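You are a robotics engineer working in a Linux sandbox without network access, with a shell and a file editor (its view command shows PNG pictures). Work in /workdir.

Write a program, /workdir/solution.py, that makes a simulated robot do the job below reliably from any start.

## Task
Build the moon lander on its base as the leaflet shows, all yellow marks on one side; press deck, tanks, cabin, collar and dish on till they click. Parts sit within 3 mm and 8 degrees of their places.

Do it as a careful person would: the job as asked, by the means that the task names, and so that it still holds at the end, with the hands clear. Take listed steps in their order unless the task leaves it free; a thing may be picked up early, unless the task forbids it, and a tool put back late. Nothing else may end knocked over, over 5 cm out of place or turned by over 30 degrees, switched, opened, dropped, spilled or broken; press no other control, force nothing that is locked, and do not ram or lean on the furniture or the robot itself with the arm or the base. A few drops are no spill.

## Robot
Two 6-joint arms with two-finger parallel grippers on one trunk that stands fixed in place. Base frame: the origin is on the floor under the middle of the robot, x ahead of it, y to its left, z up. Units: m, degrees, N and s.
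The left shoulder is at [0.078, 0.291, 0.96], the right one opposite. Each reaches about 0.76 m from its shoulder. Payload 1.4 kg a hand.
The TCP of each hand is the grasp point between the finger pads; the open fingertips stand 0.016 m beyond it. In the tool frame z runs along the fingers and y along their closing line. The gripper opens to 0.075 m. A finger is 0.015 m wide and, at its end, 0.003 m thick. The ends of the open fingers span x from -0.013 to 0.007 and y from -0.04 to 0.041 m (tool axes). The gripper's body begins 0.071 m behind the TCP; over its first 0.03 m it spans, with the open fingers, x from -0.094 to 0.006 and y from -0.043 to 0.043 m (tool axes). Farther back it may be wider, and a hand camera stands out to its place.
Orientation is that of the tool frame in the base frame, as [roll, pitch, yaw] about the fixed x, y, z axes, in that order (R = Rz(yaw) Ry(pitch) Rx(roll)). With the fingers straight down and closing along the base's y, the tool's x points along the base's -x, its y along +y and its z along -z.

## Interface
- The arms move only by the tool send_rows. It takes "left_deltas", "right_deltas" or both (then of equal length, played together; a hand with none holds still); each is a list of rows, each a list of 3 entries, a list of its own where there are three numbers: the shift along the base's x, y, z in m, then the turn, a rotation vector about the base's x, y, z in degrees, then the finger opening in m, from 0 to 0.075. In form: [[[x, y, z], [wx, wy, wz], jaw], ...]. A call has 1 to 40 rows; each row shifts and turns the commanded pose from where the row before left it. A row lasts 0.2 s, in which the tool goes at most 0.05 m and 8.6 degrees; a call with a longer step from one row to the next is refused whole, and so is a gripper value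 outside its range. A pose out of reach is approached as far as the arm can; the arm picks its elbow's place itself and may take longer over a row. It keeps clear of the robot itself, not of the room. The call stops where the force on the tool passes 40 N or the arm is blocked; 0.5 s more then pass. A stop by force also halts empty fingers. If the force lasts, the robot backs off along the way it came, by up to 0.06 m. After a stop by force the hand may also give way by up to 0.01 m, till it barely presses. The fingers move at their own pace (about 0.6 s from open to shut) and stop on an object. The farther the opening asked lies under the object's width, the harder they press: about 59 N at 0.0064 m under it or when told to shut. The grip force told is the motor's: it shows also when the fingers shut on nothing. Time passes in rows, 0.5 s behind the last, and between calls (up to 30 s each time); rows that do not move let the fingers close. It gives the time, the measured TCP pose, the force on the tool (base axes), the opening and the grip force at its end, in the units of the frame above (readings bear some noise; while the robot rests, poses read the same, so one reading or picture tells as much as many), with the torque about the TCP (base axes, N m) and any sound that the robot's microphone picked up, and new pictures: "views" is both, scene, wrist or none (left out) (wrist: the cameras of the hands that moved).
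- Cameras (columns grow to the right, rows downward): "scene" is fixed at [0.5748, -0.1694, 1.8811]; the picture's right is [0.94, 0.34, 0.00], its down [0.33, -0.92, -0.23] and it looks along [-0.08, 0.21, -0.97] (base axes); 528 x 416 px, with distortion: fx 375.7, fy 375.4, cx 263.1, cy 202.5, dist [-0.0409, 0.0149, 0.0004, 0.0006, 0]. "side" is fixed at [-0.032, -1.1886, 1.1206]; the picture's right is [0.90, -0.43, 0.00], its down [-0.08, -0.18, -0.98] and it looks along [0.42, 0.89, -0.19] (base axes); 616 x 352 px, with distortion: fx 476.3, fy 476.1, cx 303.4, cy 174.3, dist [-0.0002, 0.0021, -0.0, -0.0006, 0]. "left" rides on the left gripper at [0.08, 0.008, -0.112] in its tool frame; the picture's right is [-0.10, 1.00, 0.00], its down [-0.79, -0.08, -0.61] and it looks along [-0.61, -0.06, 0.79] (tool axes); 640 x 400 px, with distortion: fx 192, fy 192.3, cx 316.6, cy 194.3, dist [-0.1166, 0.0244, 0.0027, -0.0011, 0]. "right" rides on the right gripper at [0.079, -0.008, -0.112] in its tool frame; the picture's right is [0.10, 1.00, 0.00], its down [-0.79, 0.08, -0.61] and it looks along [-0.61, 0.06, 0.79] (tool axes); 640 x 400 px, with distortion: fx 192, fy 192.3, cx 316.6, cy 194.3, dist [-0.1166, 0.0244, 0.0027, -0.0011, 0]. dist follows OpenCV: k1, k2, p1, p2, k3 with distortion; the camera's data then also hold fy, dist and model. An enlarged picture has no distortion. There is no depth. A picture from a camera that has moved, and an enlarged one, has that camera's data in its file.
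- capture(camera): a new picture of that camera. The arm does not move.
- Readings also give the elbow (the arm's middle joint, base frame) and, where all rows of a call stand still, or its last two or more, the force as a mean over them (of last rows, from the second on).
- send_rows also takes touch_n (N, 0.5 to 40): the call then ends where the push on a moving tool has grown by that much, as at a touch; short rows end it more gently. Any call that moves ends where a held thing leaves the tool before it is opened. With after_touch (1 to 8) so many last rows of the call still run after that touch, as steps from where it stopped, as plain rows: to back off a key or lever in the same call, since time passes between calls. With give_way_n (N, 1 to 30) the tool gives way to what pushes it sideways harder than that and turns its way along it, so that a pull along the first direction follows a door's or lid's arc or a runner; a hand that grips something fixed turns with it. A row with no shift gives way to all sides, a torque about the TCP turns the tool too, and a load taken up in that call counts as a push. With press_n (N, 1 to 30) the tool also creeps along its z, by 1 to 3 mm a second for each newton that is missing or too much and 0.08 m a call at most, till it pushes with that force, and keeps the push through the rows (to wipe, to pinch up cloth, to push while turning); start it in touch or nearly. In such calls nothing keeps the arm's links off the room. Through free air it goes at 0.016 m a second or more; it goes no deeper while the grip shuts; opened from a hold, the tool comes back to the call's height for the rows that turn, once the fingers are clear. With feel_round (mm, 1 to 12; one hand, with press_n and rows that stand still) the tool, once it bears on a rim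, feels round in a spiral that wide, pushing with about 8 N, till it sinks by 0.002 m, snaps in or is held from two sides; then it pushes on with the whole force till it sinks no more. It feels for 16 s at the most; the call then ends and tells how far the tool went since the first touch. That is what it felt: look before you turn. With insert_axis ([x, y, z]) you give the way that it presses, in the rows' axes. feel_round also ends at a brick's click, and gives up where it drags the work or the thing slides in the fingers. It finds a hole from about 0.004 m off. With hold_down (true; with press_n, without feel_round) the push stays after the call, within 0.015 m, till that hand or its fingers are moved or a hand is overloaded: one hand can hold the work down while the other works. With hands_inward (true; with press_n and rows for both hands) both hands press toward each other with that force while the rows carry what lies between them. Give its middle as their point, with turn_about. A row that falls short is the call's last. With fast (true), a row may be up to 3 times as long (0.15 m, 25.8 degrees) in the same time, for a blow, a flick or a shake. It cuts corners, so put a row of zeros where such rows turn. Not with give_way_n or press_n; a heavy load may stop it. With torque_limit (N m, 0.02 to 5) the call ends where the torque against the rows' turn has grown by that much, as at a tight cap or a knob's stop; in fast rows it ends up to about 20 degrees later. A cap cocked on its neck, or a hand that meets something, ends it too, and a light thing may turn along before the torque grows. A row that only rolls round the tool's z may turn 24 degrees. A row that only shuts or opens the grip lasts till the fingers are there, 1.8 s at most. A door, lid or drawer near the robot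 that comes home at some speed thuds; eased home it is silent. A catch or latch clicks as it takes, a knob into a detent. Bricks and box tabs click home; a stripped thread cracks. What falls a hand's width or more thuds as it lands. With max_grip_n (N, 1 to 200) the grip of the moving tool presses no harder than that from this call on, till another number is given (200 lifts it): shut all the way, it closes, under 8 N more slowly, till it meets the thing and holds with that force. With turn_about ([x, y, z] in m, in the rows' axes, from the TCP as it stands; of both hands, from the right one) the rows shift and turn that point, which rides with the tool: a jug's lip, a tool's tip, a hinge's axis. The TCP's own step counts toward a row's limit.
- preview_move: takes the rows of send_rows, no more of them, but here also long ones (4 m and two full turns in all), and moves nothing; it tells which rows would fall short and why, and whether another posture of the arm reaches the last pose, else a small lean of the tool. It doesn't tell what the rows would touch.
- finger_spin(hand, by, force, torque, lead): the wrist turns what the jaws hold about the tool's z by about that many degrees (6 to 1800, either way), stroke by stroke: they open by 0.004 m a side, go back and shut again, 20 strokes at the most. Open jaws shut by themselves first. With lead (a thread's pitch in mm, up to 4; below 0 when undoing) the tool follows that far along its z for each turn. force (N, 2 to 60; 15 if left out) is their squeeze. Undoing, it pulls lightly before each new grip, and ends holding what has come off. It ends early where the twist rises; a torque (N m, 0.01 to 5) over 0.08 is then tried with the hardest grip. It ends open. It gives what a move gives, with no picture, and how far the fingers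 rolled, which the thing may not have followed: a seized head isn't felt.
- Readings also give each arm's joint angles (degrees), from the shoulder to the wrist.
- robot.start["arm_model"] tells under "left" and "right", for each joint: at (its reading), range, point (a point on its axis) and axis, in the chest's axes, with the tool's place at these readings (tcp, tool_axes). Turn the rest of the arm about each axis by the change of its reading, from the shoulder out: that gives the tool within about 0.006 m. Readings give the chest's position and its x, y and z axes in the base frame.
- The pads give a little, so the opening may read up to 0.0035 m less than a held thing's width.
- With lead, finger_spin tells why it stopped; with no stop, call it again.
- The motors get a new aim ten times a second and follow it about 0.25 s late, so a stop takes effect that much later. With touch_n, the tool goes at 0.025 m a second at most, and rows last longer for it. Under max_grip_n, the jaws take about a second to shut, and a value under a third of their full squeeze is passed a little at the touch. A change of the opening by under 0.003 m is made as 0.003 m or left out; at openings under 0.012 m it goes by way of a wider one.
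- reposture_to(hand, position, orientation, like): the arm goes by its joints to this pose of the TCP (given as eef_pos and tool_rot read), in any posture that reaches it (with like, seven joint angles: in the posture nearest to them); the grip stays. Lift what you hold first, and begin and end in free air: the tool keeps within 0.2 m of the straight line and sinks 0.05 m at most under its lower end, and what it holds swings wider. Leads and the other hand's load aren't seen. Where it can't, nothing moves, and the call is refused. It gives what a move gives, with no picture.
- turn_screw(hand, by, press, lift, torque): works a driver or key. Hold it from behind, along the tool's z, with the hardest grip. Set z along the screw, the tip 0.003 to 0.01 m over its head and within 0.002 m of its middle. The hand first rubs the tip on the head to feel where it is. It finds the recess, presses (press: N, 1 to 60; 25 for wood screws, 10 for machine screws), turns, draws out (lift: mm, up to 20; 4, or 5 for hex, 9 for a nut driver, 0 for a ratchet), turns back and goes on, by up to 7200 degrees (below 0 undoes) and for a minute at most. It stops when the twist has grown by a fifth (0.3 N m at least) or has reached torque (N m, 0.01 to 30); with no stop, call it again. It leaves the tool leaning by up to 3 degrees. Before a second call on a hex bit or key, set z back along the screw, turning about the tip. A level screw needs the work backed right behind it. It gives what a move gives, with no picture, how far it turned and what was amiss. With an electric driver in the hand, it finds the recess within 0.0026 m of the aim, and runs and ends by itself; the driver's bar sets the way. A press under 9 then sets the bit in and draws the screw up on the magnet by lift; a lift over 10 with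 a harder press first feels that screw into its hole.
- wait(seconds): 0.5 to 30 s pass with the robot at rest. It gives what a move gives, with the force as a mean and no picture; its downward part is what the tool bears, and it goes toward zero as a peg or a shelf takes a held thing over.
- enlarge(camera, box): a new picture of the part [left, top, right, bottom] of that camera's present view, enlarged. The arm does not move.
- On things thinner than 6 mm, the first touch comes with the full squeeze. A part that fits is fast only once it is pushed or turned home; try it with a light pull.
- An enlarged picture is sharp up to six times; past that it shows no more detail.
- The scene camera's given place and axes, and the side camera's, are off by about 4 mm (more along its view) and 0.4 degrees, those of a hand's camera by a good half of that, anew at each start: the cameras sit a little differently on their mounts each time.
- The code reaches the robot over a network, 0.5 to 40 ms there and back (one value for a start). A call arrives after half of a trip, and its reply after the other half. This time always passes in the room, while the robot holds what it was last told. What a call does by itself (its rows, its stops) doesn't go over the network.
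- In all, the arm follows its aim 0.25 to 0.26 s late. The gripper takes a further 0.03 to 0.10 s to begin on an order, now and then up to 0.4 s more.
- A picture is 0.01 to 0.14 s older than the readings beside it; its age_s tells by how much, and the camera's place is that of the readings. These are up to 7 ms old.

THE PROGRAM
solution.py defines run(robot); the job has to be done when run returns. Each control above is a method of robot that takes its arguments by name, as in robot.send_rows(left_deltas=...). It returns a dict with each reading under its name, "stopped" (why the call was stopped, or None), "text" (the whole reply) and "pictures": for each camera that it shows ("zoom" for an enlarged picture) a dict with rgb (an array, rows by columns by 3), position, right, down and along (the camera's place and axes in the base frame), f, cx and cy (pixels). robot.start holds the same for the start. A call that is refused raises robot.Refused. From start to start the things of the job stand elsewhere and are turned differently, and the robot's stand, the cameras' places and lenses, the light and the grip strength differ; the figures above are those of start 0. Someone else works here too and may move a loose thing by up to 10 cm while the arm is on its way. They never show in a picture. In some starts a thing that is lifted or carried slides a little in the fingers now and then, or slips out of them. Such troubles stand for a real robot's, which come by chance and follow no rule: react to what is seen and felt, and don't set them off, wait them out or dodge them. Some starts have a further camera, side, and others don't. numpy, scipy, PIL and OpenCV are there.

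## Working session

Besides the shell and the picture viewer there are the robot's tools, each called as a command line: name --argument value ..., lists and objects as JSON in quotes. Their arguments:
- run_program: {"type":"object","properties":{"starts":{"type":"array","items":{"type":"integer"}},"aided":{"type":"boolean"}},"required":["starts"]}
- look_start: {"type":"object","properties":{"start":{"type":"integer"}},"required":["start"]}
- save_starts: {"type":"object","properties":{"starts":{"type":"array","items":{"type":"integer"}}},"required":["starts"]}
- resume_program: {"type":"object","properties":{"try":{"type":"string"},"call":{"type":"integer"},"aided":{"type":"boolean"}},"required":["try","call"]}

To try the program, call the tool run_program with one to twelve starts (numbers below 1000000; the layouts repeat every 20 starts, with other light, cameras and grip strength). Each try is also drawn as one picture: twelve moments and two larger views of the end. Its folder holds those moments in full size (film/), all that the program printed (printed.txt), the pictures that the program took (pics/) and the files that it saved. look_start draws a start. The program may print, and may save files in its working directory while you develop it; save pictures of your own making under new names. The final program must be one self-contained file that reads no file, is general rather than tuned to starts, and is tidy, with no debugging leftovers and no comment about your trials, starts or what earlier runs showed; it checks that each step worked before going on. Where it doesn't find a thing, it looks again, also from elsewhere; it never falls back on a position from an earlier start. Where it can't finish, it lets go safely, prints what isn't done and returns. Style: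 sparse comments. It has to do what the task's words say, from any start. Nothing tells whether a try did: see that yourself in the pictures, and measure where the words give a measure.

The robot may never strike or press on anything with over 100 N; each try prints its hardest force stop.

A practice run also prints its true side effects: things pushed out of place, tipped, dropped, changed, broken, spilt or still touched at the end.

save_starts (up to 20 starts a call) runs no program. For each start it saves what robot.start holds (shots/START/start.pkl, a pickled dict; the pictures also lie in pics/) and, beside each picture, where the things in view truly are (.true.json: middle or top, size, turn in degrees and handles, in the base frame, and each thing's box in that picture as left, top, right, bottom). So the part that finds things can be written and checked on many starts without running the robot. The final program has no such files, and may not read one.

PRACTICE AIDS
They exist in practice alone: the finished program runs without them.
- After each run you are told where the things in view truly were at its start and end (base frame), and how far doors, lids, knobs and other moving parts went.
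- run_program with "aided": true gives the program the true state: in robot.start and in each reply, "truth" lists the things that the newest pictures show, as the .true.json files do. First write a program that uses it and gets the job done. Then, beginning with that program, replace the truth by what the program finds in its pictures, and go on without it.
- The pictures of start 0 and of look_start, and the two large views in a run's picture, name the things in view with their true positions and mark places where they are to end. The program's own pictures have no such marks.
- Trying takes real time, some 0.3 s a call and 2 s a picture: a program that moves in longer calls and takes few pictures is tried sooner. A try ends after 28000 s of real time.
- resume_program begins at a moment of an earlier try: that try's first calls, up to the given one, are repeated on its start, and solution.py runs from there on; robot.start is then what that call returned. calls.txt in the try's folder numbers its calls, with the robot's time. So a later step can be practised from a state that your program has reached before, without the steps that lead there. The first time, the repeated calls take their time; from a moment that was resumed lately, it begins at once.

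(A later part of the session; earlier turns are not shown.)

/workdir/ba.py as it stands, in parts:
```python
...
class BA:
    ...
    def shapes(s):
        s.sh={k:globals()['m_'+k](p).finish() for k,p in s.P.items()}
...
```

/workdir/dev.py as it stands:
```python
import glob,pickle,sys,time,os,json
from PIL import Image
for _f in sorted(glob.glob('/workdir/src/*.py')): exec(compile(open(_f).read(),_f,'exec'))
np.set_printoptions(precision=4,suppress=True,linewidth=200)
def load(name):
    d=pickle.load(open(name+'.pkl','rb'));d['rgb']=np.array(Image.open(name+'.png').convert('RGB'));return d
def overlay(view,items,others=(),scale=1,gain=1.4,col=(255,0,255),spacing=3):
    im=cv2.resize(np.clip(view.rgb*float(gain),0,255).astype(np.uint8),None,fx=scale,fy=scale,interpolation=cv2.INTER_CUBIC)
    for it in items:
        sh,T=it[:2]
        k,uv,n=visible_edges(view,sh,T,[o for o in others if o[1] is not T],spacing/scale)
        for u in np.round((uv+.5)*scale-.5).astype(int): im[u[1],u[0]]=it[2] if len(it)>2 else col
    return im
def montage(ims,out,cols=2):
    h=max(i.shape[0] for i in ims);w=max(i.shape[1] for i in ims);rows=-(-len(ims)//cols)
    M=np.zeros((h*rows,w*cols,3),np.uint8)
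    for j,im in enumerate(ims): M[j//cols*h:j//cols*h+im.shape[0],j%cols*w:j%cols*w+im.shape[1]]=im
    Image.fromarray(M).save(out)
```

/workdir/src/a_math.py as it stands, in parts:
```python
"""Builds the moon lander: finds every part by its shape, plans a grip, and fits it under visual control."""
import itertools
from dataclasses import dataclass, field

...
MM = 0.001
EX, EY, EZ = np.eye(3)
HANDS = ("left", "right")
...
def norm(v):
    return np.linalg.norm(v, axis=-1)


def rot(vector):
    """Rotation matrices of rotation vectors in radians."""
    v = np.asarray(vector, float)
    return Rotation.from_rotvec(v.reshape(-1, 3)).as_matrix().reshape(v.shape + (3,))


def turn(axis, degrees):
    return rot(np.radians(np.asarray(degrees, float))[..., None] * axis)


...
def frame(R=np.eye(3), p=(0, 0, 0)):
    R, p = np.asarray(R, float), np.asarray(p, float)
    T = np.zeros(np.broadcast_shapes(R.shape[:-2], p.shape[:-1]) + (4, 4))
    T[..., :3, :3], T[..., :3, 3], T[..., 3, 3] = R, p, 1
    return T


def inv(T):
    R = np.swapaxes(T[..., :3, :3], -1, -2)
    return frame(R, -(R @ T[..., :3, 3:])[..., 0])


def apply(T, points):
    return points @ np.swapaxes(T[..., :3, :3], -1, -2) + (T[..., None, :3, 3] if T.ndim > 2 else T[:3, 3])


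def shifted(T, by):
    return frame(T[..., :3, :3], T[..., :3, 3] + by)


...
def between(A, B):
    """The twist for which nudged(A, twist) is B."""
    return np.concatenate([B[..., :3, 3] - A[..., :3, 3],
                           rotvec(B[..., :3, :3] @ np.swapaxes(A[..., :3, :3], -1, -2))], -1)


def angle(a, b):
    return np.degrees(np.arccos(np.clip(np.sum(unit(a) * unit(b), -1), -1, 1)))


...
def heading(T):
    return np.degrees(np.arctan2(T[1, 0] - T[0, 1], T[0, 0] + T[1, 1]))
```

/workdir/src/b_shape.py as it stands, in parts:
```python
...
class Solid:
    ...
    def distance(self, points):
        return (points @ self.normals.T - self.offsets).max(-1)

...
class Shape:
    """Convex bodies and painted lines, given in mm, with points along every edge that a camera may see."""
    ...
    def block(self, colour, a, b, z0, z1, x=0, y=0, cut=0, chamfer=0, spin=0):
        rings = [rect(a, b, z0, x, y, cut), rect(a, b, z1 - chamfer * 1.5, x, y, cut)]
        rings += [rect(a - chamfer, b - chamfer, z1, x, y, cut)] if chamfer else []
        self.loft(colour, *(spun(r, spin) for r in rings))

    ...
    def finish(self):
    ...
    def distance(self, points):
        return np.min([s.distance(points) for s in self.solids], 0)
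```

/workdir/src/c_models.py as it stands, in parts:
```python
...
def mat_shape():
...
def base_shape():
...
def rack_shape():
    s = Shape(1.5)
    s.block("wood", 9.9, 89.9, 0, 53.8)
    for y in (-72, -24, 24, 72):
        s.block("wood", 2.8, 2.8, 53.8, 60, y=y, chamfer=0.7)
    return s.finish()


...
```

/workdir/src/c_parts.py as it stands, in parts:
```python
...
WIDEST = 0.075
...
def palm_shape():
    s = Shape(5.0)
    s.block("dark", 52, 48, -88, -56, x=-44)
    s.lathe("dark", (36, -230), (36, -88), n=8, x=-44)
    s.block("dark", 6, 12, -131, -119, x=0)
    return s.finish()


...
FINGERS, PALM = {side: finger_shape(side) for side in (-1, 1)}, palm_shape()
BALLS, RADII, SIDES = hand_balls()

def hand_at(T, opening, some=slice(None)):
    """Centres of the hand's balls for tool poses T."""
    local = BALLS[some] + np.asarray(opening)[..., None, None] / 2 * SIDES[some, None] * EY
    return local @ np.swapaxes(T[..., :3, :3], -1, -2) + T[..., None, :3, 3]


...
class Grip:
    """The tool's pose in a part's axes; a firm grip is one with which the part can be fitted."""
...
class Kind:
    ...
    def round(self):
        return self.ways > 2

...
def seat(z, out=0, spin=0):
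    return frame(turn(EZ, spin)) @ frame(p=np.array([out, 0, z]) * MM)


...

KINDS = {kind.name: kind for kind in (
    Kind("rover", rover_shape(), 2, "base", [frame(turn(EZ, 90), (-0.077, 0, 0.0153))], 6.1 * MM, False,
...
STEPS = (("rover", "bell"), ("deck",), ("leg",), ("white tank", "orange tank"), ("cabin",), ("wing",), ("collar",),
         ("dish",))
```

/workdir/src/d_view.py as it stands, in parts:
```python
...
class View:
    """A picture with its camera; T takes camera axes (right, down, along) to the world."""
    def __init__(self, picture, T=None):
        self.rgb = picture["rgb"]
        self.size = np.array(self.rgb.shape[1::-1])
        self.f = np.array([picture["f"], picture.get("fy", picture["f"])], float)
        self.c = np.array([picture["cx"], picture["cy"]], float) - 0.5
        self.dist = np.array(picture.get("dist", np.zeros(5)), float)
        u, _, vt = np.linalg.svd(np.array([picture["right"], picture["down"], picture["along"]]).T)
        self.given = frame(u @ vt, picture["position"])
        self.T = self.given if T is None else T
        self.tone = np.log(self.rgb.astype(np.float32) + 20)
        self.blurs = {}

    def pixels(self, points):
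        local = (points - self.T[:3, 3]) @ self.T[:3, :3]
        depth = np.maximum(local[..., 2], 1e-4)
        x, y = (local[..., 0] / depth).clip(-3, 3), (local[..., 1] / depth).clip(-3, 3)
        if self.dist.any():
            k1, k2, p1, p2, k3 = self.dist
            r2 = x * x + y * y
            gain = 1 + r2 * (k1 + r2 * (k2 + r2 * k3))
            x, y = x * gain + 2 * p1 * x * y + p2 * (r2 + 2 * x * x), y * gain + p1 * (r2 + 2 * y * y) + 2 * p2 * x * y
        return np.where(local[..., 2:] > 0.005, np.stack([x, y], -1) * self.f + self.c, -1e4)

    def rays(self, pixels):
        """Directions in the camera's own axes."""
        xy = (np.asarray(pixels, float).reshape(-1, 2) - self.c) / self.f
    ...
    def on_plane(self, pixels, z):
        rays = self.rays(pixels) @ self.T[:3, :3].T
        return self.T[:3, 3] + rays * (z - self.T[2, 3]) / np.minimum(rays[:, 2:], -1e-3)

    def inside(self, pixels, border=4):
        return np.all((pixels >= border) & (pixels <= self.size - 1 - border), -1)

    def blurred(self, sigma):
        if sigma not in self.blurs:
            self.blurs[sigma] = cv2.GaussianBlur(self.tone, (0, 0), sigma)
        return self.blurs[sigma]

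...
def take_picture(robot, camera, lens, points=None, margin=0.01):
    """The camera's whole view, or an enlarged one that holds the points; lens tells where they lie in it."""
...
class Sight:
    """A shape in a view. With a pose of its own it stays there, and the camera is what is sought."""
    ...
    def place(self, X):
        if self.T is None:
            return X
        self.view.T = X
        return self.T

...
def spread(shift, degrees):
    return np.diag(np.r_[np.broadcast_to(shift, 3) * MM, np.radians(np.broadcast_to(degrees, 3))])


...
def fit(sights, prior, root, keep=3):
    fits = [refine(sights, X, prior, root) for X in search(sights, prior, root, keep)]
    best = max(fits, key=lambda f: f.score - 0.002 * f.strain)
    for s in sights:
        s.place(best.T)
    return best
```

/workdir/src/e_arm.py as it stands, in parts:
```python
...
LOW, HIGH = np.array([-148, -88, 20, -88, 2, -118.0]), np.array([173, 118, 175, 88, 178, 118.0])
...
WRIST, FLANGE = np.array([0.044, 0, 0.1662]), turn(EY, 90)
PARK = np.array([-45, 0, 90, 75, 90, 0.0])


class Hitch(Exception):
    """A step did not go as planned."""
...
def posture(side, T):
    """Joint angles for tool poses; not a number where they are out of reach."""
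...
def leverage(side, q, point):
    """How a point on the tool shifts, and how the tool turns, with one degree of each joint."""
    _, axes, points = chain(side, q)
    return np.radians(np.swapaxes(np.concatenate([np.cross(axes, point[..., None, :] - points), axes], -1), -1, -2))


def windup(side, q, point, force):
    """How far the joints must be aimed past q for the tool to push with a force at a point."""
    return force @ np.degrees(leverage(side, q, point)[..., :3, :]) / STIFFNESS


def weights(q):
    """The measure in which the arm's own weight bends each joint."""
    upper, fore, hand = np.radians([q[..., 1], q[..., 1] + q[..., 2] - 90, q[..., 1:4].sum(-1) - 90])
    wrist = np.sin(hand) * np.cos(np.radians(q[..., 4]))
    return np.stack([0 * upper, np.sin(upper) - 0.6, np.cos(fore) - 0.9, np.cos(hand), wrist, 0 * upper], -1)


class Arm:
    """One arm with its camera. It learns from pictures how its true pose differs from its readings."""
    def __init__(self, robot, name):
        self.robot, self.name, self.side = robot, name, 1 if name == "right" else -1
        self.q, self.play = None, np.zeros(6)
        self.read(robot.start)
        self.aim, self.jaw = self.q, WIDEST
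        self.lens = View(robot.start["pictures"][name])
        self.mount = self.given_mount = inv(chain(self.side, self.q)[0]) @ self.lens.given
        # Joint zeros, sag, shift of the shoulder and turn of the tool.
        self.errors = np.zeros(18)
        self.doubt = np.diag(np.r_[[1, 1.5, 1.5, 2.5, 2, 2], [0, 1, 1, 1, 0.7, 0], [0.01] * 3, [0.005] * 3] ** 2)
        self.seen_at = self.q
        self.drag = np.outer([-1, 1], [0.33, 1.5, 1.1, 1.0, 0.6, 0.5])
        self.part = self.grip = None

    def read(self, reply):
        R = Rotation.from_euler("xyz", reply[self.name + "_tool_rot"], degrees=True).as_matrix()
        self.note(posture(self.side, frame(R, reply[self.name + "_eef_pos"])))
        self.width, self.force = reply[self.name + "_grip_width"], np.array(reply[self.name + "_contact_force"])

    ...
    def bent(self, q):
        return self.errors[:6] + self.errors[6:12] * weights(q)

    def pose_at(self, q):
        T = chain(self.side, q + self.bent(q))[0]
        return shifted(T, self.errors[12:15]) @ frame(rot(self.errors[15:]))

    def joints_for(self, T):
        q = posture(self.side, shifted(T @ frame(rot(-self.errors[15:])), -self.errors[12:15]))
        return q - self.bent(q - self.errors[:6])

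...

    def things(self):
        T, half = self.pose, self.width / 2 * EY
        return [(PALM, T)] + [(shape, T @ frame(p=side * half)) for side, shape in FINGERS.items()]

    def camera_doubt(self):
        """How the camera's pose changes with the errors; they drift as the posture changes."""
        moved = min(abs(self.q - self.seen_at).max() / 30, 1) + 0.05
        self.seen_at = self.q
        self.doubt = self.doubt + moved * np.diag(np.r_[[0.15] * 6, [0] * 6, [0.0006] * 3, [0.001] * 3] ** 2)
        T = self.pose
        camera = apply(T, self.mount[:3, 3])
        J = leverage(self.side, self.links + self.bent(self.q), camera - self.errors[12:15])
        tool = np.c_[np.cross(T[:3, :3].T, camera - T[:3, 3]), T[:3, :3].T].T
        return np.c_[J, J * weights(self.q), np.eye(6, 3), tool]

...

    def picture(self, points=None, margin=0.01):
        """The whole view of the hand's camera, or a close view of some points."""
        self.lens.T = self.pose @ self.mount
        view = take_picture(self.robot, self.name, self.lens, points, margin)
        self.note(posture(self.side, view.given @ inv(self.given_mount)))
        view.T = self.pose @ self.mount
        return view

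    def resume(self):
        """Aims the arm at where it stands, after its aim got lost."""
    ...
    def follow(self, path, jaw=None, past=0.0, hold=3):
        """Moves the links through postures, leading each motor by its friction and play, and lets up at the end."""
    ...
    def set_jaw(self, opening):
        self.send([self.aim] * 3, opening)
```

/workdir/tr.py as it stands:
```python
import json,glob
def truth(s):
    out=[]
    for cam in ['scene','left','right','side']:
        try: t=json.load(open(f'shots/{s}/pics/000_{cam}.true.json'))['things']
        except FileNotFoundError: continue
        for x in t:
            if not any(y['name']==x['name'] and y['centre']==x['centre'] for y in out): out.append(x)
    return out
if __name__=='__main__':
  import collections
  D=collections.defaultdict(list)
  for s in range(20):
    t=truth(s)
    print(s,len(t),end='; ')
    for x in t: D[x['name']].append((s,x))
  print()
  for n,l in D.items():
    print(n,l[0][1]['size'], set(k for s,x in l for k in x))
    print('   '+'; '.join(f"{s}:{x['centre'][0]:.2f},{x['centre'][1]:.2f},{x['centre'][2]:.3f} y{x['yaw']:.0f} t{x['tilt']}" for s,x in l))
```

View /workdir/v/a.png

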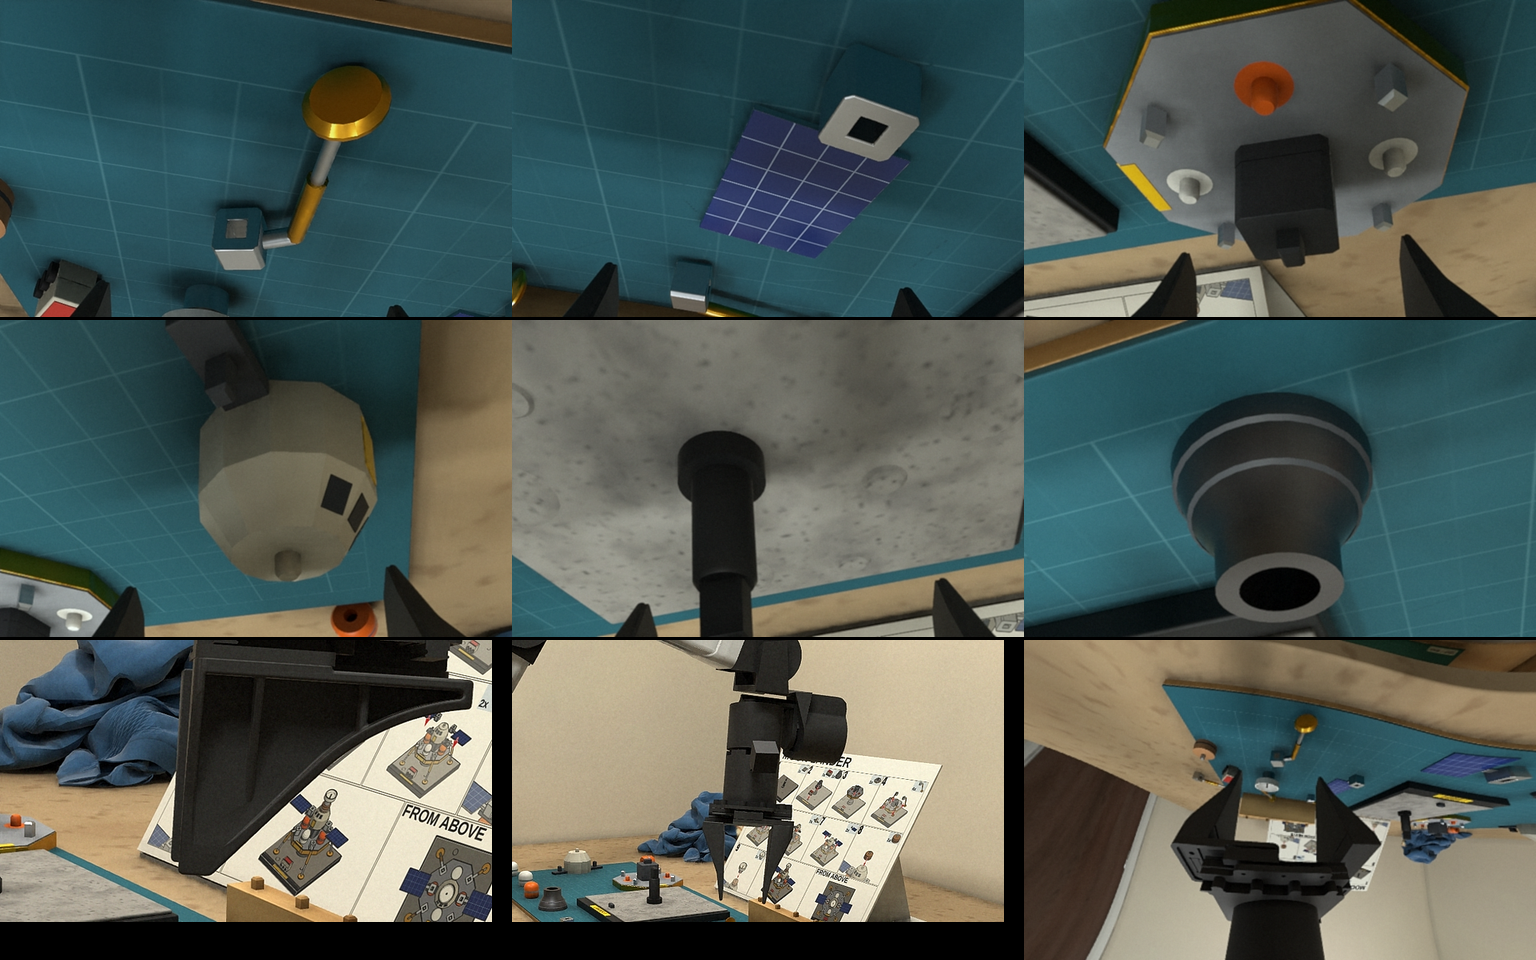

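```bash
cd /workdir; df -h . | tail -1; du -sh runs/*; ls runs/006_start0/pics | head -8; head -c 600 runs/006_start0/calls.txt
cat > src/f_world.py <<'EOF'


# ---------------------------------------------------------------- the room

@dataclass(eq=False)
class Thing:
    """Something in the room. A part has a kind and, once it is fitted, the number of its seat."""
    shape: Shape
    T: np.ndarray
    kind: Kind = None
    seat: int = None

    @property
    def corners(self):
        return apply(self.T, self.shape.corners)

    @property
    def centre(self):
        return apply(self.T, self.shape.centre)


def box_thing(low, high, T=np.eye(4)):
    (x, y, _), (a, b, _) = np.add(high, low) / 2 / MM, np.subtract(high, low) / 2 / MM
    s = Shape(100.0)
    s.block("wood", a, b, low[2] / MM, high[2] / MM, x=x, y=y)
    return Thing(s.finish(), T)


def gaps(balls, radii, things, far):
    """The least gap between each set of balls and each thing, up to far."""
    sets, reach = balls.reshape(-1, len(radii), 3), radii[:, None] + far
    out = np.full((len(sets), len(things)), far)
    low, high = (sets - reach).min(1), (sets + reach).max(1)
    for k, thing in enumerate(things):
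        corners = thing.corners
        a, b = corners.min(0), corners.max(0)
        rows = np.flatnonzero(((low < b) & (high > a)).all(1))
        if len(rows):
            near = sets[rows]
            i, j = np.nonzero(((near > a - reach) & (near < b + reach)).all(2))
            np.minimum.at(out[:, k], rows[i], thing.shape.distance(apply(inv(thing.T), near[i, j])) - radii[j])
    return out.reshape(balls.shape[:-2] + (len(things),))


def crowding(T, opening, things, ways, least=0.0008, easy=0.006):
    """The cost of having the hand at each pose, and on its way there, among the things."""
    cost = np.zeros(len(T))
    for first in range(0, len(T), 150):
        some = slice(first, first + 150)
        balls = hand_at(T[some], opening[some])
        gap = gaps(balls[None] + ways[:, some, None], RADII, things, easy).min(0)
        cost[some] = np.where(gap < least, np.inf, 2 * (1 - gap / easy) ** 2).sum(1)
    return cost


class World:
    """What is known of the table: its fixtures, the parts, and what merely is in the way."""

    def __init__(self, mat, base, rack):
        self.mat, self.base, self.rack = mat, base, rack
        self.table = box_thing((-0.3, -1, -0.1), (1, 1, MAT.low[2]), mat.T)
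        self.stand = box_thing((-0.2, -0.39, 0.7), (0.16, 0.39, 0.875))
        self.parts, self.clutter = [], []

    @property
    def fixtures(self):
        return [thing for thing in (self.mat, self.base, self.rack) if thing]

    def things(self, *but):
        return [t for t in self.fixtures + self.parts + self.clutter + [self.table, self.stand] if t not in but]

    def loose(self, names=KINDS):
        return [part for part in self.parts if part.seat is None and part.kind.name in names]

    def fitted(self, names=KINDS):
        return [part for part in self.parts if part.seat is not None and part.kind.name in names]

    def carrier(self, kind):
        return self.base if kind.carrier == "base" else self.fitted([kind.carrier])[0]

    def seats(self, kind):
        """The poses of the free seats for a kind of part, by their numbers."""
        taken = [part.seat for part in self.fitted([kind.name])]
        return {k: self.carrier(kind).T @ T for k, T in enumerate(kind.seats) if k not in taken}

    def clearings(self, part, count=10):
        """Points of the mat, well apart, that have room for the part."""
        span = max(norm((part.shape.corners - part.shape.centre) @ R[:2].T).max() for R in part.kind.rests)
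        inset = min(span + 0.004, 0.042)
        x, y = np.meshgrid(*(np.arange(inset - half, half - inset, 0.008) for half in MAT.high[:2]))
        points = apply(self.mat.T, np.stack([x, y, 0 * x], -1).reshape(-1, 3))
        room = np.full(len(points), span + 0.05)
        for thing in self.things(part, self.mat, self.table, self.stand):
            outline = cv2.convexHull(thing.corners[:, :2].astype(np.float32))
            near = np.flatnonzero(norm((points - thing.centre)[:, :2]) < thing.shape.radius + room)
            room[near] = np.minimum(room[near], [-cv2.pointPolygonTest(outline, p, True) for p in points[near, :2]])
        merit, chosen = np.where(room > span + 0.005, room - 0.03 * points[:, 0], -np.inf), []
        while len(chosen) < count and np.isfinite(merit.max()):
            chosen.append(points[merit.argmax()])
            merit[norm(points - chosen[-1]) < 0.085] = -np.inf
        return chosen
EOF
cat > src/g_plan.py <<'EOF'


# ---------------------------------------------------------------- planning

HOVER = 0.035
SLACKS = ((0.007, 0.0), (0.004, 0.8), (0.0025, 2.5))
LETTING_GO = ((0.0035, 0.0), (0.0017, 1.5))
SETTING_DOWN, HANDING_OVER = 4.0, 5.0


def awkward(q):
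    """The cost of postures that come near the ends of the joints."""
    room = np.minimum(q - LOW, HIGH - q)
    cost = 2 * (np.maximum(1 - room / [10, 15, 20, 18, 55, 18], 0) ** 2).sum(-1)
    return np.where((room > 0).all(-1), cost, np.inf)


def access(arm, T, width, things, slacks, rise=HOVER, force=0.0):
    """The cost of bringing the tool down to each pose, and the opening with which to do it."""
    shape = T.shape[:-2]
    T, width = T.reshape(-1, 4, 4), np.broadcast_to(width, shape).ravel()
    q = arm.joints_for(T)
    reach = np.maximum(awkward(q), awkward(arm.joints_for(shifted(T, rise * EZ))))
    live = np.flatnonzero(np.isfinite(reach))
    if force and len(live):
        pressing = q[live] + windup(arm.side, q[live], T[live, :3, 3], -force * EZ)
        reach[live] = np.maximum(reach[live], awkward(pressing) / 2)
    cost, opening = np.full(len(T), np.inf), width.copy()
    for slack, extra in slacks:
        live = np.flatnonzero(reach + extra + 1.0 < cost)
        ways = np.linspace(0, rise, 3)[:, None, None] * np.tile(EZ, (len(live), 1))
        wide = np.minimum(width[live] + 2 * slack, WIDEST)
        new = reach[live] + extra + crowding(T[live], wide, things, ways)
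        better = new < cost[live]
        cost[live[better]], opening[live[better]] = new[better], wide[better]
    return cost.reshape(shape), opening.reshape(shape)


def backed(T, by=HOVER):
    return shifted(T, -by * T[..., :3, 2])


@functools.cache
def meeting_poses():
    """Poses in the air between the arms at which a part may change hands."""
    R = Rotation.random(2400, random_state=0).as_matrix()
    return frame(R, np.array([[0.36, 0, 0.98], [0.42, 0, 0.98], [0.42, 0, 1.04]])[np.arange(len(R)) % 3])


def meeting_costs(side, grip):
    """For each meeting pose, the cost for an arm of holding the part there and of backing away."""
    T = meeting_poses() @ grip.T
    balls = hand_at(T, WIDEST, SIDES == 0) - RADII[SIDES == 0, None]
    free = (balls[..., 2].min(1) > 0.9) & (balls[..., 0].min(1) > 0.18)
    cost = np.maximum(awkward(posture(side, T)), awkward(posture(side, backed(T))))
    return np.where(free, cost + (side * T[:, 1, 2] - 1) ** 2 / 2, np.inf).astype(np.float32)


def sharing_costs(kind, held, offered):
    """The cost of taking a part with each offered grip while the other hand holds it."""
    T, width = np.array([g.T for g in offered]), np.array([g.width for g in offered])
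    ways = -np.linspace(0, HOVER, 3)[:, None, None] * T[:, :3, 2]
    other = [Thing(shape, U) for shape, U in hand_shapes(held.T, held.width + 0.008)]
    return (crowding(T, width + 0.012, other, ways, 0.003, 0.012) / 2
            + crowding(T, width + 0.012, [Thing(kind.shape, np.eye(4))], ways))


@functools.cache
def meetings(kind):
    """The grips with which a hand can take the part in the air, and what is known of them beforehand."""
    spins = kind.spins[::max(kind.ways // 4, 1)]
    offered = [Grip(S @ g.T, g.width, g.cost, g.firm) for S in spins for g in kind.grips]
    costs = {side: np.array([meeting_costs(side, g) for g in offered]) for side in (-1, 1)}
    pairs = {side: np.array([(costs[side][k] + costs[-side]).min(1) for k in range(len(kind.grips))]) for side in costs}
    sharing = np.array([sharing_costs(kind, g, offered) for g in kind.grips])
    return offered, costs, {side: pairs[side] + sharing for side in pairs}


@dataclass
class Move:
    """One step for a part: the grip is in the axes of the part at its pose T."""
    verb: str
    cost: float
    arm: Arm = None
    T: np.ndarray = None
    grip: Grip = None
    opening: float = WIDEST
    seat: int = None


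class Plan:
    """The cheapest way to a seat from every grip, setting the part down or handing it over where needed."""

    def __init__(self, world, arms, part, failed):
        self.world, self.arms, self.part, self.kind, self.failed = world, arms, part, part.kind, failed
        self.things = world.things(part)
        self.grips = np.array([g.T for g in self.kind.grips])
        self.widths, self.costs, firm = np.array([(g.width, g.cost, g.firm) for g in self.kind.grips]).T
        self.numbers, seats = zip(*world.seats(self.kind).items())
        self.seats = np.array(seats)[:, None] @ self.kind.spins
        self.value = {}
        for arm in arms:
            self.value[arm] = np.full(len(firm), np.inf)
            self.value[arm][firm > 0] = self.fitting(arm, self.grips[firm > 0], self.widths[firm > 0])[0].min((0, 1))
        self.places, self.regrips, self.handing = [], None, False

    def blamed(self, verb, arm, T):
        """An extra cost for poses of the tool like those at which this step failed before."""
        cost = np.zeros(T.shape[:-2])
        for was, who, U in self.failed:
            if (was, who) == (verb, arm):
                cost += 2 * np.exp(-norm(T[..., :3, 3] - U[:3, 3]) / 0.03 - norm(norm(T[..., :3, :3] - U[:3, :3])) / 0.6)
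        return cost

    def fitting(self, arm, grips, widths):
        T = self.seats[:, :, None] @ grips
        cost, opening = access(arm, T, widths, self.things, LETTING_GO, self.kind.peg + 0.025, 28 * self.kind.clicks)
        return cost + self.blamed("fit", arm, T), opening

    def reaching(self, arm, places, grips, widths):
        """Costs and openings by place, spin and grip for a part that lies in each place."""
        held = self.kind.spins[:, None] @ grips
        cost = np.full((len(places),) + held.shape[:2], np.inf)
        opening = cost.copy()
        for rest in np.unique(places[:, 2].round(4), axis=0):
            same = np.flatnonzero((places[:, 2].round(4) == rest).all(1))
            T, width = (places[same[0]] @ held).reshape(-1, 4, 4), np.tile(widths, len(held))
            ways = np.linspace(0, HOVER, 3)[:, None, None] * np.tile(EZ, (len(T), 1))
            own = crowding(T, np.minimum(width + 0.008, WIDEST), [Thing(self.kind.shape, places[same[0]])], ways, easy=0.003)
            low = (hand_at(T, width)[..., 2] - RADII).min(1) - self.world.table.corners[:, 2].max()
            k = np.flatnonzero(np.isfinite(own) & (low > 0) & (T[:, 2, 2] < -0.3))
            found, wide = access(arm, places[same, None] @ held.reshape(-1, 4, 4)[k], width[k], self.things, SLACKS)
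            index = (same[:, None],) + np.unravel_index(k, held.shape[:2])
            cost[index], opening[index] = found + own[k] + 2 * T[k, 2, 1] ** 2, wide
        return cost, opening

    def widen(self):
        """Adds the next sort of detour; tells whether there was one left."""
        if self.regrips is None:
            for point, rest in itertools.product(self.world.clearings(self.part), self.kind.rests):
                for yaw in [0] if self.kind.round and rest[2, 2] > 0.99 else range(0, 360, 15):
                    R = turn(EZ, yaw) @ rest
                    foot = np.r_[(R @ self.kind.shape.centre)[:2], (self.kind.shape.corners @ R[2]).min()]
                    self.places.append(frame(R, point - foot))
            self.places = np.array(self.places).reshape(-1, 4, 4)
            self.regrips = {arm: self.reaching(arm, self.places, self.grips, self.widths)[0].min(1) for arm in self.arms}
        elif not self.handing:
            self.handing = True
        else:
            return False
        for _ in range(4):
            self.onward = np.min([(self.regrips[arm] + self.costs + self.value[arm]).min(1) for arm in self.arms], 0)
            for arm, other in (self.arms, self.arms[::-1]):
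                down = (self.regrips[arm] + self.onward[:, None]).min(0, initial=np.inf) + SETTING_DOWN
                self.value[arm] = np.minimum(self.value[arm], down)
                if self.handing:
                    over = meetings(self.kind)[2][arm.side] + self.taken(other)
                    self.value[arm] = np.minimum(self.value[arm], over.min(1) + HANDING_OVER)
        return True

    def taken(self, arm):
        return np.resize(self.value[arm] + self.costs, len(meetings(self.kind)[0]))

    def picks(self):
        T = self.part.T
        for arm in self.arms:
            cost, opening = (v[0] for v in self.reaching(arm, T[None], self.grips, self.widths))
            cost += self.costs + self.value[arm] + self.blamed("pick", arm, T @ self.kind.spins[:, None] @ self.grips)
            spin, k = np.unravel_index(cost.argmin(), cost.shape)
            yield Move("pick", cost.min(), arm, T @ self.kind.spins[spin], self.kind.grips[k], opening[spin, k])

    def onwards(self, arm):
        grip = arm.grip
        if grip.firm:
            cost, opening = (v[..., 0] for v in self.fitting(arm, grip.T[None], [grip.width]))
            k = np.unravel_index(cost.argmin(), cost.shape)
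            yield Move("fit", cost[k], arm, self.seats[k], grip, opening[k], self.numbers[k[0]])
        if len(self.places):
            cost, opening = (v[..., 0] for v in self.reaching(arm, self.places, grip.T[None], [grip.width]))
            cost += self.onward[:, None] + SETTING_DOWN
            k = np.unravel_index(cost.argmin(), cost.shape)
            yield Move("set down", cost[k], arm, self.places[k[0]] @ self.kind.spins[k[1]], grip, opening[k])
        if self.handing:
            other = self.arms[self.arms[0] is arm]
            offered, costs, _ = meetings(self.kind)
            cost = costs[other.side] + meeting_costs(arm.side, grip)
            cost = cost + (sharing_costs(self.kind, grip, offered) + self.taken(other) + HANDING_OVER)[:, None]
            k, at = np.unravel_index(cost.argmin(), cost.shape)
            yield Move("hand over", cost[k, at], other, meeting_poses()[at], offered[k], offered[k].width + 0.012)

    def next_move(self, holder=None):
        while True:
            moves = self.onwards(holder) if holder else self.picks()
            best = min(moves, key=lambda move: move.cost, default=Move("", np.inf))
            enough = 3 + SETTING_DOWN * (1 + (self.regrips is not None)) + 3 * (holder is None)
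            if best.cost < enough or not self.widen():
                return best if np.isfinite(best.cost) else None
EOF
python - <<'EOF'
import re
p='/workdir/src/a_math.py';s=open(p).read();s=s.replace("import itertools\n","import functools\nimport itertools\n");open(p,'w').write(s)
p='/workdir/src/c_parts.py';s=open(p).read()
s=s.replace('''    s.block("dark", 6, 12, -131, -119, x=0)
''','''    s.block("dark", 44, 6, -131, -119, x=36)
    s.block("dark", 13, 21, -137, -115, x=93)
''')
s=s.replace('''def hand_at(T''','''def hand_shapes(T, opening):
    return [(PALM, T)] + [(shape, T @ frame(p=side * opening / 2 * EY)) for side, shape in FINGERS.items()]


def hand_at(T''')
s=s.replace('''KINDS = {kind''','''MAT, BASE, RACK = mat_shape(), base_shape(), rack_shape()
KINDS = {kind''')
open(p,'w').write(s)
p='/workdir/src/e_arm.py';s=open(p).read()
s=s.replace('''    def things(self):
        T, half = self.pose, self.width / 2 * EY
        return [(PALM, T)] + [(shape, T @ frame(p=side * half)) for side, shape in FINGERS.items()]

''','''    def shapes(self):
        return hand_shapes(self.pose, self.width)

''')
s=s.replace('''        self.errors = np.zeros(18)
''','''        self.errors, self.trim = np.zeros(18), np.eye(4)
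''')
s=s.replace("return shifted(T, self.errors[12:15]) @ frame(rot(self.errors[15:]))","return self.trim @ shifted(T, self.errors[12:15]) @ frame(rot(self.errors[15:]))")
s=s.replace("shifted(T @ frame(rot(-self.errors[15:])), -self.errors[12:15]))","shifted(inv(self.trim) @ T @ frame(rot(-self.errors[15:])), -self.errors[12:15]))")
a=s.index("    def camera_doubt");b=s.index("    def picture(")
s=s[:a]+'''    def camera_change(self):
        """How the camera's pose changes with the errors."""
        T = self.pose
        camera = apply(T, self.mount[:3, 3])
        J = leverage(self.side, self.links + self.bent(self.q), camera - self.errors[12:15])
        tool = np.c_[np.cross(T[:3, :3].T, camera - T[:3, 3]), T[:3, :3].T].T
        return np.c_[J, J * weights(self.q), np.eye(6, 3), tool]

    def camera_spread(self):
        """How far off the camera may be; the errors drift as the posture changes."""
        moved = min(abs(self.q - self.seen_at).max() / 30, 1)
        self.seen_at = self.q
        self.doubt = self.doubt + moved * np.diag(np.r_[[0.2] * 6, [0] * 6, [0.0006] * 3, [0.001] * 3] ** 2)
        change = self.camera_change()
        return np.linalg.cholesky(change @ self.doubt @ change.T + SLOP ** 2)

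    def learn(self, camera, cov):
        """Takes in where the camera truly is. What the errors do not explain is kept as a trim."""
        self.trim, start, change = np.eye(4), self.errors, self.camera_change()
        gain = self.doubt @ change.T @ np.linalg.inv(change @ self.doubt @ change.T + cov + SLOP ** 2)
        for _ in range(2):
            self.errors = start + gain @ (between(self.pose @ self.mount, camera) + change @ (self.errors - start))
        self.doubt = self.doubt - gain @ change @ self.doubt
        self.trim = camera @ inv(self.pose @ self.mount)

'''+s[b:]
s=s.replace("PARK = np.array([-45, 0, 90, 75, 90, 0.0])","PARK = np.array([-45, 0, 90, 75, 90, 0.0])\nSLOP = spread(1.0, 0.25)")
open(p,'w').write(s)
p='/workdir/dev.py';s=open(p).read()
s+='''
TRUE={'engine bell':'bell','landing leg':'leg','solar wing':'wing','moon rover':'rover','descent deck':'deck','orange lander tank':'orange tank','white lander tank':'white tank','crew cabin':'cabin','docking collar':'collar','dish antenna':'dish'}
def true_part(t):
    k=KINDS[TRUE[t['name']]]
    R=turn(EZ,t['yaw']+(90 if k.name in('deck','cabin') else 0))@turn(EX,t['tilt'])
    return Thing(k.shape,frame(R,np.array(t['centre'])-R@k.shape.centre),k)
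def mat_at(s):
    c={12:(.466,-.10),14:(.465,.08),17:(.413,-.03)}.get(s%20) or pickle.load(open('/workdir/mats.pkl','rb'))[s%20][:2,3]
    return frame(p=[*c,.749])
def true_world(s):
    from tr import truth
    M=mat_at(s);w=World(Thing(MAT,M),Thing(BASE,M@frame(p=[.03,0,0])),Thing(RACK,M@frame(p=[.115,-.27,0])))
    w.parts=[true_part(t) for t in truth(s%20)]
    w.clutter=[box_thing((0,-.3,0),(.01,.25,.25),M@frame(turn(EY,35),[.19,0,-.009]))]
    return w
'''
open(p,'w').write(s)
s=open('/workdir/tr.py').read().replace("f'shots/","f'/workdir/shots/");open('/workdir/tr.py','w').write(s)
EOF
cat > p1.py <<'EOF'
from dev import *
class R_: pass
def sim(s,only=None):
    w=true_world(s);r=R_();r.start=pickle.load(open(f'shots/{s}/start.pkl','rb'));arms=[Arm(r,h) for h in HANDS];out=[]
    for step in STEPS:
        for part in w.loose(step):
            t0=time.process_time();holder=None;txt=[];seat=None
            if not only or part.kind.name in only:
              for n in range(8):
                m=Plan(w,arms,part,[]).next_move(holder) if holder is None else P.next_move(holder)
                if holder is None: P=Plan(w,arms,part,[])
                if m is None: txt.append('NONE');break
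                T=m.T@m.grip.T;lean=angle(T[:3,2],-EZ)
                txt.append(f"{m.verb[0]}{m.arm.name[0].upper()}"+(f"{m.cost:.0f}" if n==0 or m.verb=='fit' else '')+(f"/{lean:.0f}" if m.verb=='fit' else ''))
                if m.verb=='fit': seat=m.seat;break
                part.T=m.T
                if m.verb=='set down': holder=None
                else: holder=m.arm;holder.grip=m.grip
              out.append(f"{part.kind.name[:2]}:{'-'.join(txt)}"+(f"({time.process_time()-t0:.0f}s)" if time.process_time()-t0>4 else ''))
            S=w.seats(part.kind);seat=list(S)[0] if seat is None else seat;part.T=S[seat];part.seat=seat
    print(s,w.base.T[:2,3].round(2),' '.join(out),flush=True)
if __name__=='__main__':
  for s in eval(sys.argv[1]): sim(s,sys.argv[2:])
EOF
export OMP_NUM_THREADS=1 OPENBLAS_NUM_THREADS=1; time python p1.py "(0,3,8)"
```

```text
/dev/vda        252G  1.8G   80G   3% /
11M	runs/002_start0
8.6M	runs/003_start0
63M	runs/004_start0
12M	runs/005_start0
51M	runs/006_start0
37M	runs/006_start19
69M	runs/007_start0
6.6M	runs/008_start0
000_left.json
000_left.png
000_right.json
000_right.png
000_scene.json
000_scene.png
000_side.json
000_side.png
1 2.6 s send_rows
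2 5.1 s send_rows
3 5.2 s capture
4 5.3 s enlarge
5 5.5 s enlarge
6 5.6 s enlarge
7 5.8 s enlarge
8 5.9 s enlarge
9 6.0 s enlarge
10 6.2 s enlarge
11 6.3 s enlarge
12 6.5 s enlarge
13 6.6 s enlarge
14 6.8 s capture
15 9.8 s send_rows
16 9.9 s enlarge
17 10.0 s enlarge
18 14.3 s send_rows
19 14.3 s enlarge
20 14.4 s enlarge
21 19.1 s send_rows
22 19.1 s capture
23 19.3 s enlarge
24 23.0 s send_rows
25 23.1 s capture
26 23.2 s enlarge
27 27.5 s send_rows
28 27.6 s capture
29 27.8 s enlarge
30 33.1 s send_rows
31 33.1 s capture
32 33.3 s enlarge
33 36.8 s send_rows
34 36.8 s cap0 [0.55 0.11] be:pL0-fL0/19 ro:pR0-fR0/33 de:pL0-fL0/33 le:pR6-hL-fL0/19(7s) le:pR11-hL-fL0/26 le:pR9-hL-fL0/33 le:pR7-hL-fL0/40 or:NONE or:pL1-fL0/33 wh:pL0-fL0/19 wh:pL0-fL0/26 ca:pL0-fL0/26 wi:pL2-fL1/40 wi:pL2-fL1/16 co:pR7-sR-pL-fL1/26 di:pR4-sR-pL-fL0/26
3 [ 0.6  -0.01] be:pL0-fL0/40 ro:pR1-fR0/26 de:pL5-sL-pL-fL0/40 le:pR6-hL-fL0/26 le:pR14-hL-hR-fR0/26 le:NONE le:NONE or:pL1-fL0/40 or:pR2-fR0/50 wh:pL0-fL0/33 wh:NONE ca:pL4-sL-pL-fL0/40 wi:NONE wi:NONE co:pR2-fR1/40 di:pR2-fR2/40
8 [ 0.45 -0.  ] be:pL0-fL0/12 ro:pR0-fR0/19 de:pL0-fL0/19 le:pR1-fR0/26 le:pR6-hL-fL0/19 le:pR2-fR1/5 le:NONE or:pL0-fL0/19 or:pL0-fL0/19 wh:pL0-fL0/19 wh:pL0-fL0/19 ca:pL0-fL0/19 wi:pR0-fR0/26 wi:pL0-fL0/26 co:pR1-fR1/19 di:pR0-fR0/19
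real	0m41.179s
user	0m40.016s
sys	0m0.775s
```

```bash
cd /workdir; cat > p2.py <<'EOF'
from dev import *
class R_: pass
for s in eval(sys.argv[1]):
    w=true_world(s);r=R_();r.start=pickle.load(open(f'shots/{s}/start.pkl','rb'));arms=[Arm(r,h) for h in HANDS];out=[];out2=[]
    for step in STEPS:
        for part in w.loose(step):
            P=Plan(w,arms,part,[]);k=part.kind
            if not w.fitted([k.name]):
                firm=np.array([g.firm for g in k.grips])
                c=np.array([(P.fitting(a,P.grips[firm],P.widths[firm])[0]+P.costs[firm]).min((1,2)) for a in arms])
                if c.min(0).max()>1.5: out.append(k.name[:2]+':'+' '.join(f'{a:.0f}|{b:.0f}' for a,b in c.T))
            c=[(P.reaching(a,part.T[None],P.grips,P.widths)[0]+P.costs).min() for a in arms]
            if min(c)>2.5: out2.append(f'{k.name[:2]}@{part.centre[0]:.2f},{part.centre[1]:.2f},t{angle(part.T[:3,2],EZ):.0f}:{min(c):.0f}')
            S=w.seats(part.kind);seat=list(S)[0];part.T=S[seat];part.seat=seat
    print(s,w.base.T[:2,3].round(2),'FIT',' '.join(out).replace('inf','-'),' PICK',' '.join(out2),flush=True)
EOF
export OMP_NUM_THREADS=1 OPENBLAS_NUM_THREADS=1; (python p2.py "range(10)" > o1.txt & python p2.py "range(10,20)" > o2.txt; wait); cat o1.txt o2.txt
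```

```text
0 [0.55 0.11] FIT wi:1|- 2|-  PICK le@0.60,-0.08,t92:3 or@0.70,0.47,t90:inf
1 [ 0.5  -0.06] FIT   PICK le@0.56,-0.25,t92:3
2 [0.6  0.06] FIT le:-|- 0|- -|1 -|- wi:-|- -|-  PICK le@0.67,-0.15,t0:inf
3 [ 0.6  -0.01] FIT le:-|- 1|- -|0 -|- wh:-|- 0|0 wi:-|- -|- di:-|2  PICK le@0.57,-0.39,t90:inf
4 [0.59 0.1 ] FIT le:-|- 0|- 2|1 1|- or:1|5 2|2 wi:-|- -|-  PICK or@0.38,0.47,t90:3 or@0.39,0.30,t90:3 ca@0.67,0.51,t10:inf
5 [ 0.6  -0.05] FIT le:-|- 1|- -|0 -|- wh:-|2 0|0 wi:-|- -|-  PICK le@0.62,-0.44,t99:inf
6 [ 0.55 -0.09] FIT wi:-|2 -|0  PICK wh@0.33,0.00,t95:3
7 [ 0.61 -0.01] FIT le:-|- 1|- -|0 -|- wh:-|- 0|0 wi:-|- -|- di:-|-  PICK 
8 [ 0.45 -0.  ] FIT   PICK le@0.51,-0.38,t90:inf
9 [ 0.55 -0.06] FIT le:-|1 0|3 -|0 -|- wi:3|- -|0  PICK 
10 [0.55 0.01] FIT   PICK 
11 [0.5  0.11] FIT   PICK le@0.56,-0.24,t63:inf
12 [ 0.5 -0.1] FIT   PICK 
13 [ 0.56 -0.05] FIT le:-|1 0|- -|0 -|- wi:3|- -|1  PICK 
14 [0.5  0.08] FIT   PICK le@0.59,-0.30,t90:inf
15 [ 0.44 -0.06] FIT   PICK le@0.51,-0.24,t92:4
16 [0.6 0. ] FIT le:-|- 0|- -|0 -|- wh:-|- 0|0 wi:-|- -|- di:2|-  PICK le@0.67,-0.27,t0:4 le@0.68,-0.42,t85:3 ca@0.74,0.37,t12:inf
17 [ 0.44 -0.03] FIT   PICK di@0.49,-0.43,t61:inf
18 [ 0.6  -0.05] FIT le:-|- 1|- -|0 -|- wh:-|2 1|0 wi:-|- -|-  PICK 
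19 [ 0.5 -0.1] FIT   PICK le@0.56,-0.50,t100:4 or@0.29,0.09,t95:3
```

```bash
cd /workdir; cat > src/h_find.py <<'EOF'


# ---------------------------------------------------------------- finding things from above

GRAIN = 0.6 * MM
SURVEYED = np.array([[-0.23, -0.58], [0.31, 0.58]])


def largest(mask):
    count, labels, stats, _ = cv2.connectedComponentsWithStats(mask.astype(np.uint8))
    return labels == (1 + stats[1:, 4].argmax() if count > 1 else -1)


def find_mat(view):
    """The pose of the mat, from its colour; its length tells how far away it lies."""
    r, g, b = view.blurred(1.0).transpose(2, 0, 1)
    teal = ((g - r > 0.2) & (b - r > 0.15) & (b - g < 0.22)).astype(np.uint8)
    rows, columns = np.nonzero(largest(cv2.morphologyEx(teal, cv2.MORPH_OPEN, np.ones((3, 3)))))
    if len(rows) < 2000:
        raise Hitch("the mat is not in view")
    eye = view.T[:3, 3]
    points = view.on_plane(np.c_[columns, rows], eye[2] - 1) - eye
    middle, sides, yaw = cv2.minAreaRect((points[:, :2] / MM).astype(np.float32))
    yaw = (yaw + 90 * (sides[0] > sides[1]) + 90) % 180 - 90
    T = frame(turn(EZ, yaw), eye + np.r_[middle, -1000] * 2 * MAT.high[1] / max(sides))
    return fit([Sight(view, MAT)], T, spread([8, 8, 15], 1.5)[:, [0, 1, 2, 5]]).T


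def overview(robot, wide, mat):
    """A sharp picture of the mat and its surroundings as from straight above, pieced together from close views."""
    (x0, y0), (x1, y1) = SURVEYED
    size = np.array([y1 - y0, x1 - x0]) // GRAIN
    x, y, height = apply(inv(mat), wide.T[:3, 3])
    picture = dict(rgb=np.zeros((int(size[1]), int(size[0]), 3), np.uint8), position=wide.T[:3, 3], f=height / GRAIN,
                   right=-mat[:3, 1], down=-mat[:3, 0], along=-mat[:3, 2], cx=(y1 - y) / GRAIN, cy=(x1 - x) / GRAIN)
    whole, done = View(picture), np.zeros(picture["rgb"].shape[:2], np.uint8)
    grid = np.stack(np.meshgrid(np.linspace(x0 + 0.01, x1 - 0.01, 30), np.linspace(y0 + 0.01, y1 - 0.01, 60), [0]), -1)
    wanted = wide.pixels(apply(mat, grid.reshape(-1, 3)))
    wanted, tile = wanted[wide.inside(wanted, 1)], np.round(wide.size / 4.6)
    while len(wanted):
        row = wanted[wanted[:, 1] < wanted[:, 1].min() + tile[1] - 10]
        corner = np.floor([row[:, 0].min() - 5, row[:, 1].min() - 5]).clip(0, wide.size - tile)
        last = np.where(corner + tile < wide.size, corner + tile - 4, wide.size)
        wanted = wanted[(wanted >= last).any(1) | (wanted < corner).any(1)]
        close = View(robot.enlarge(camera="scene", box=[int(v) for v in np.r_[corner, corner + tile]])["pictures"]["zoom"])
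        warp = whole.matrix @ whole.T[:3, :3].T @ close.given[:3, :3] @ np.linalg.inv(close.matrix)
        inner = cv2.distanceTransform(np.pad(np.ones(close.size[::-1] - 2, np.uint8), 1), cv2.DIST_C, 3).clip(0, 255)
        inner, rgb = (cv2.warpPerspective(image, warp, whole.size.tolist()) for image in (inner.astype(np.uint8), close.rgb))
        whole.rgb[inner > done], done = rgb[inner > done], np.maximum(inner, done)
    return whole
EOF
python - <<'EOF'
p='/workdir/src/d_view.py';s=open(p).read()
s=s.replace('''        self.tone = np.log(self.rgb.astype(np.float32) + 20)
        self.blurs = {}
''','''        self.blurs = {}

    @property
    def matrix(self):
        return np.array([[self.f[0], 0, self.c[0]], [0, self.f[1], self.c[1]], [0, 0, 1]])

    def around(self, points, border):
        """The part of the view that holds the points."""
        uv = self.pixels(points)
        low = (uv.min(0) - border).clip(0, self.size - 16).astype(int)
        high = (uv.max(0) + border).clip(low + 16, self.size).astype(int)
        view = copy.copy(self)
        view.rgb, view.size, view.c, view.blurs = self.rgb[low[1]:high[1], low[0]:high[0]], high - low, self.c - low, {}
        return view
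''')
s=s.replace("cv2.GaussianBlur(self.tone, (0, 0), sigma)","cv2.GaussianBlur(np.log(self.rgb.astype(np.float32) + 20), (0, 0), sigma)")
open(p,'w').write(s)
p='/workdir/src/a_math.py';s=open(p).read();s=s.replace("import functools\n","import copy\nimport functools\n");open(p,'w').write(s)
p='/workdir/dev.py';s=open(p).read()
s=s.replace("import glob,pickle,sys,time,os,json\n","import glob,pickle,sys,time,os,json\nfor _k in('OMP_NUM_THREADS','OPENBLAS_NUM_THREADS'): os.environ[_k]='1'\n")
s+='''
cv2.setNumThreads(1)
class LOG: f=None;t=0;n=0;t0=time.time()
def log(*a):
    if LOG.f: print(f'{LOG.t:6.1f}',*a,file=LOG.f,flush=True)
def start_log(): LOG.f=open('out.txt','w');os.makedirs('dbg',exist_ok=True)
def log_reply(arm,r):
    LOG.t=r['time_s'];ex=[l for l in r['text'].split('\\n') if not l.startswith(('left_','right_','chest','time_s'))]
    if ex or r['stopped']: log('  REPLY',r['stopped'],ex)
def keep(obj,name):
    for v in (obj if isinstance(obj,(list,tuple)) else obj.values() if isinstance(obj,dict) else [obj]):
        if isinstance(v,View): v.blurs={}
    pickle.dump(obj,open(name,'wb'))
'''
open(p,'w').write(s)
EOF
cat > solution.py <<'EOF'
import sys; sys.path.insert(0,'/workdir')
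from dev import *
def run(robot):
    start_log();arms=[Arm(robot,h) for h in HANDS];D={}
    for a in arms:
        a.resume();a.follow([PARK])
        for jaw in (0.075,0.05,0.02):
            a.set_jaw(jaw);T=a.pose
            v=a.picture(apply(T,np.array([[0,jaw/2,.016],[0,-jaw/2,.016],[0,jaw/2,-.02],[0,-jaw/2,-.02]])),.012);D[a.name,jaw]=(v,T,a.width)
    wide=take_picture(robot,'scene',None);mat=find_mat(wide);t=LOG.t
    whole=overview(robot,wide,mat);log(mat[:3,3],heading(mat))
    wide.blurs={};pickle.dump(dict(D=D,wide=wide,mat=mat,whole=whole),open('survey.pkl','wb'))
    Image.fromarray(whole.rgb).save('whole.jpg',quality=90)
EOF
```

```text
(no output)
```

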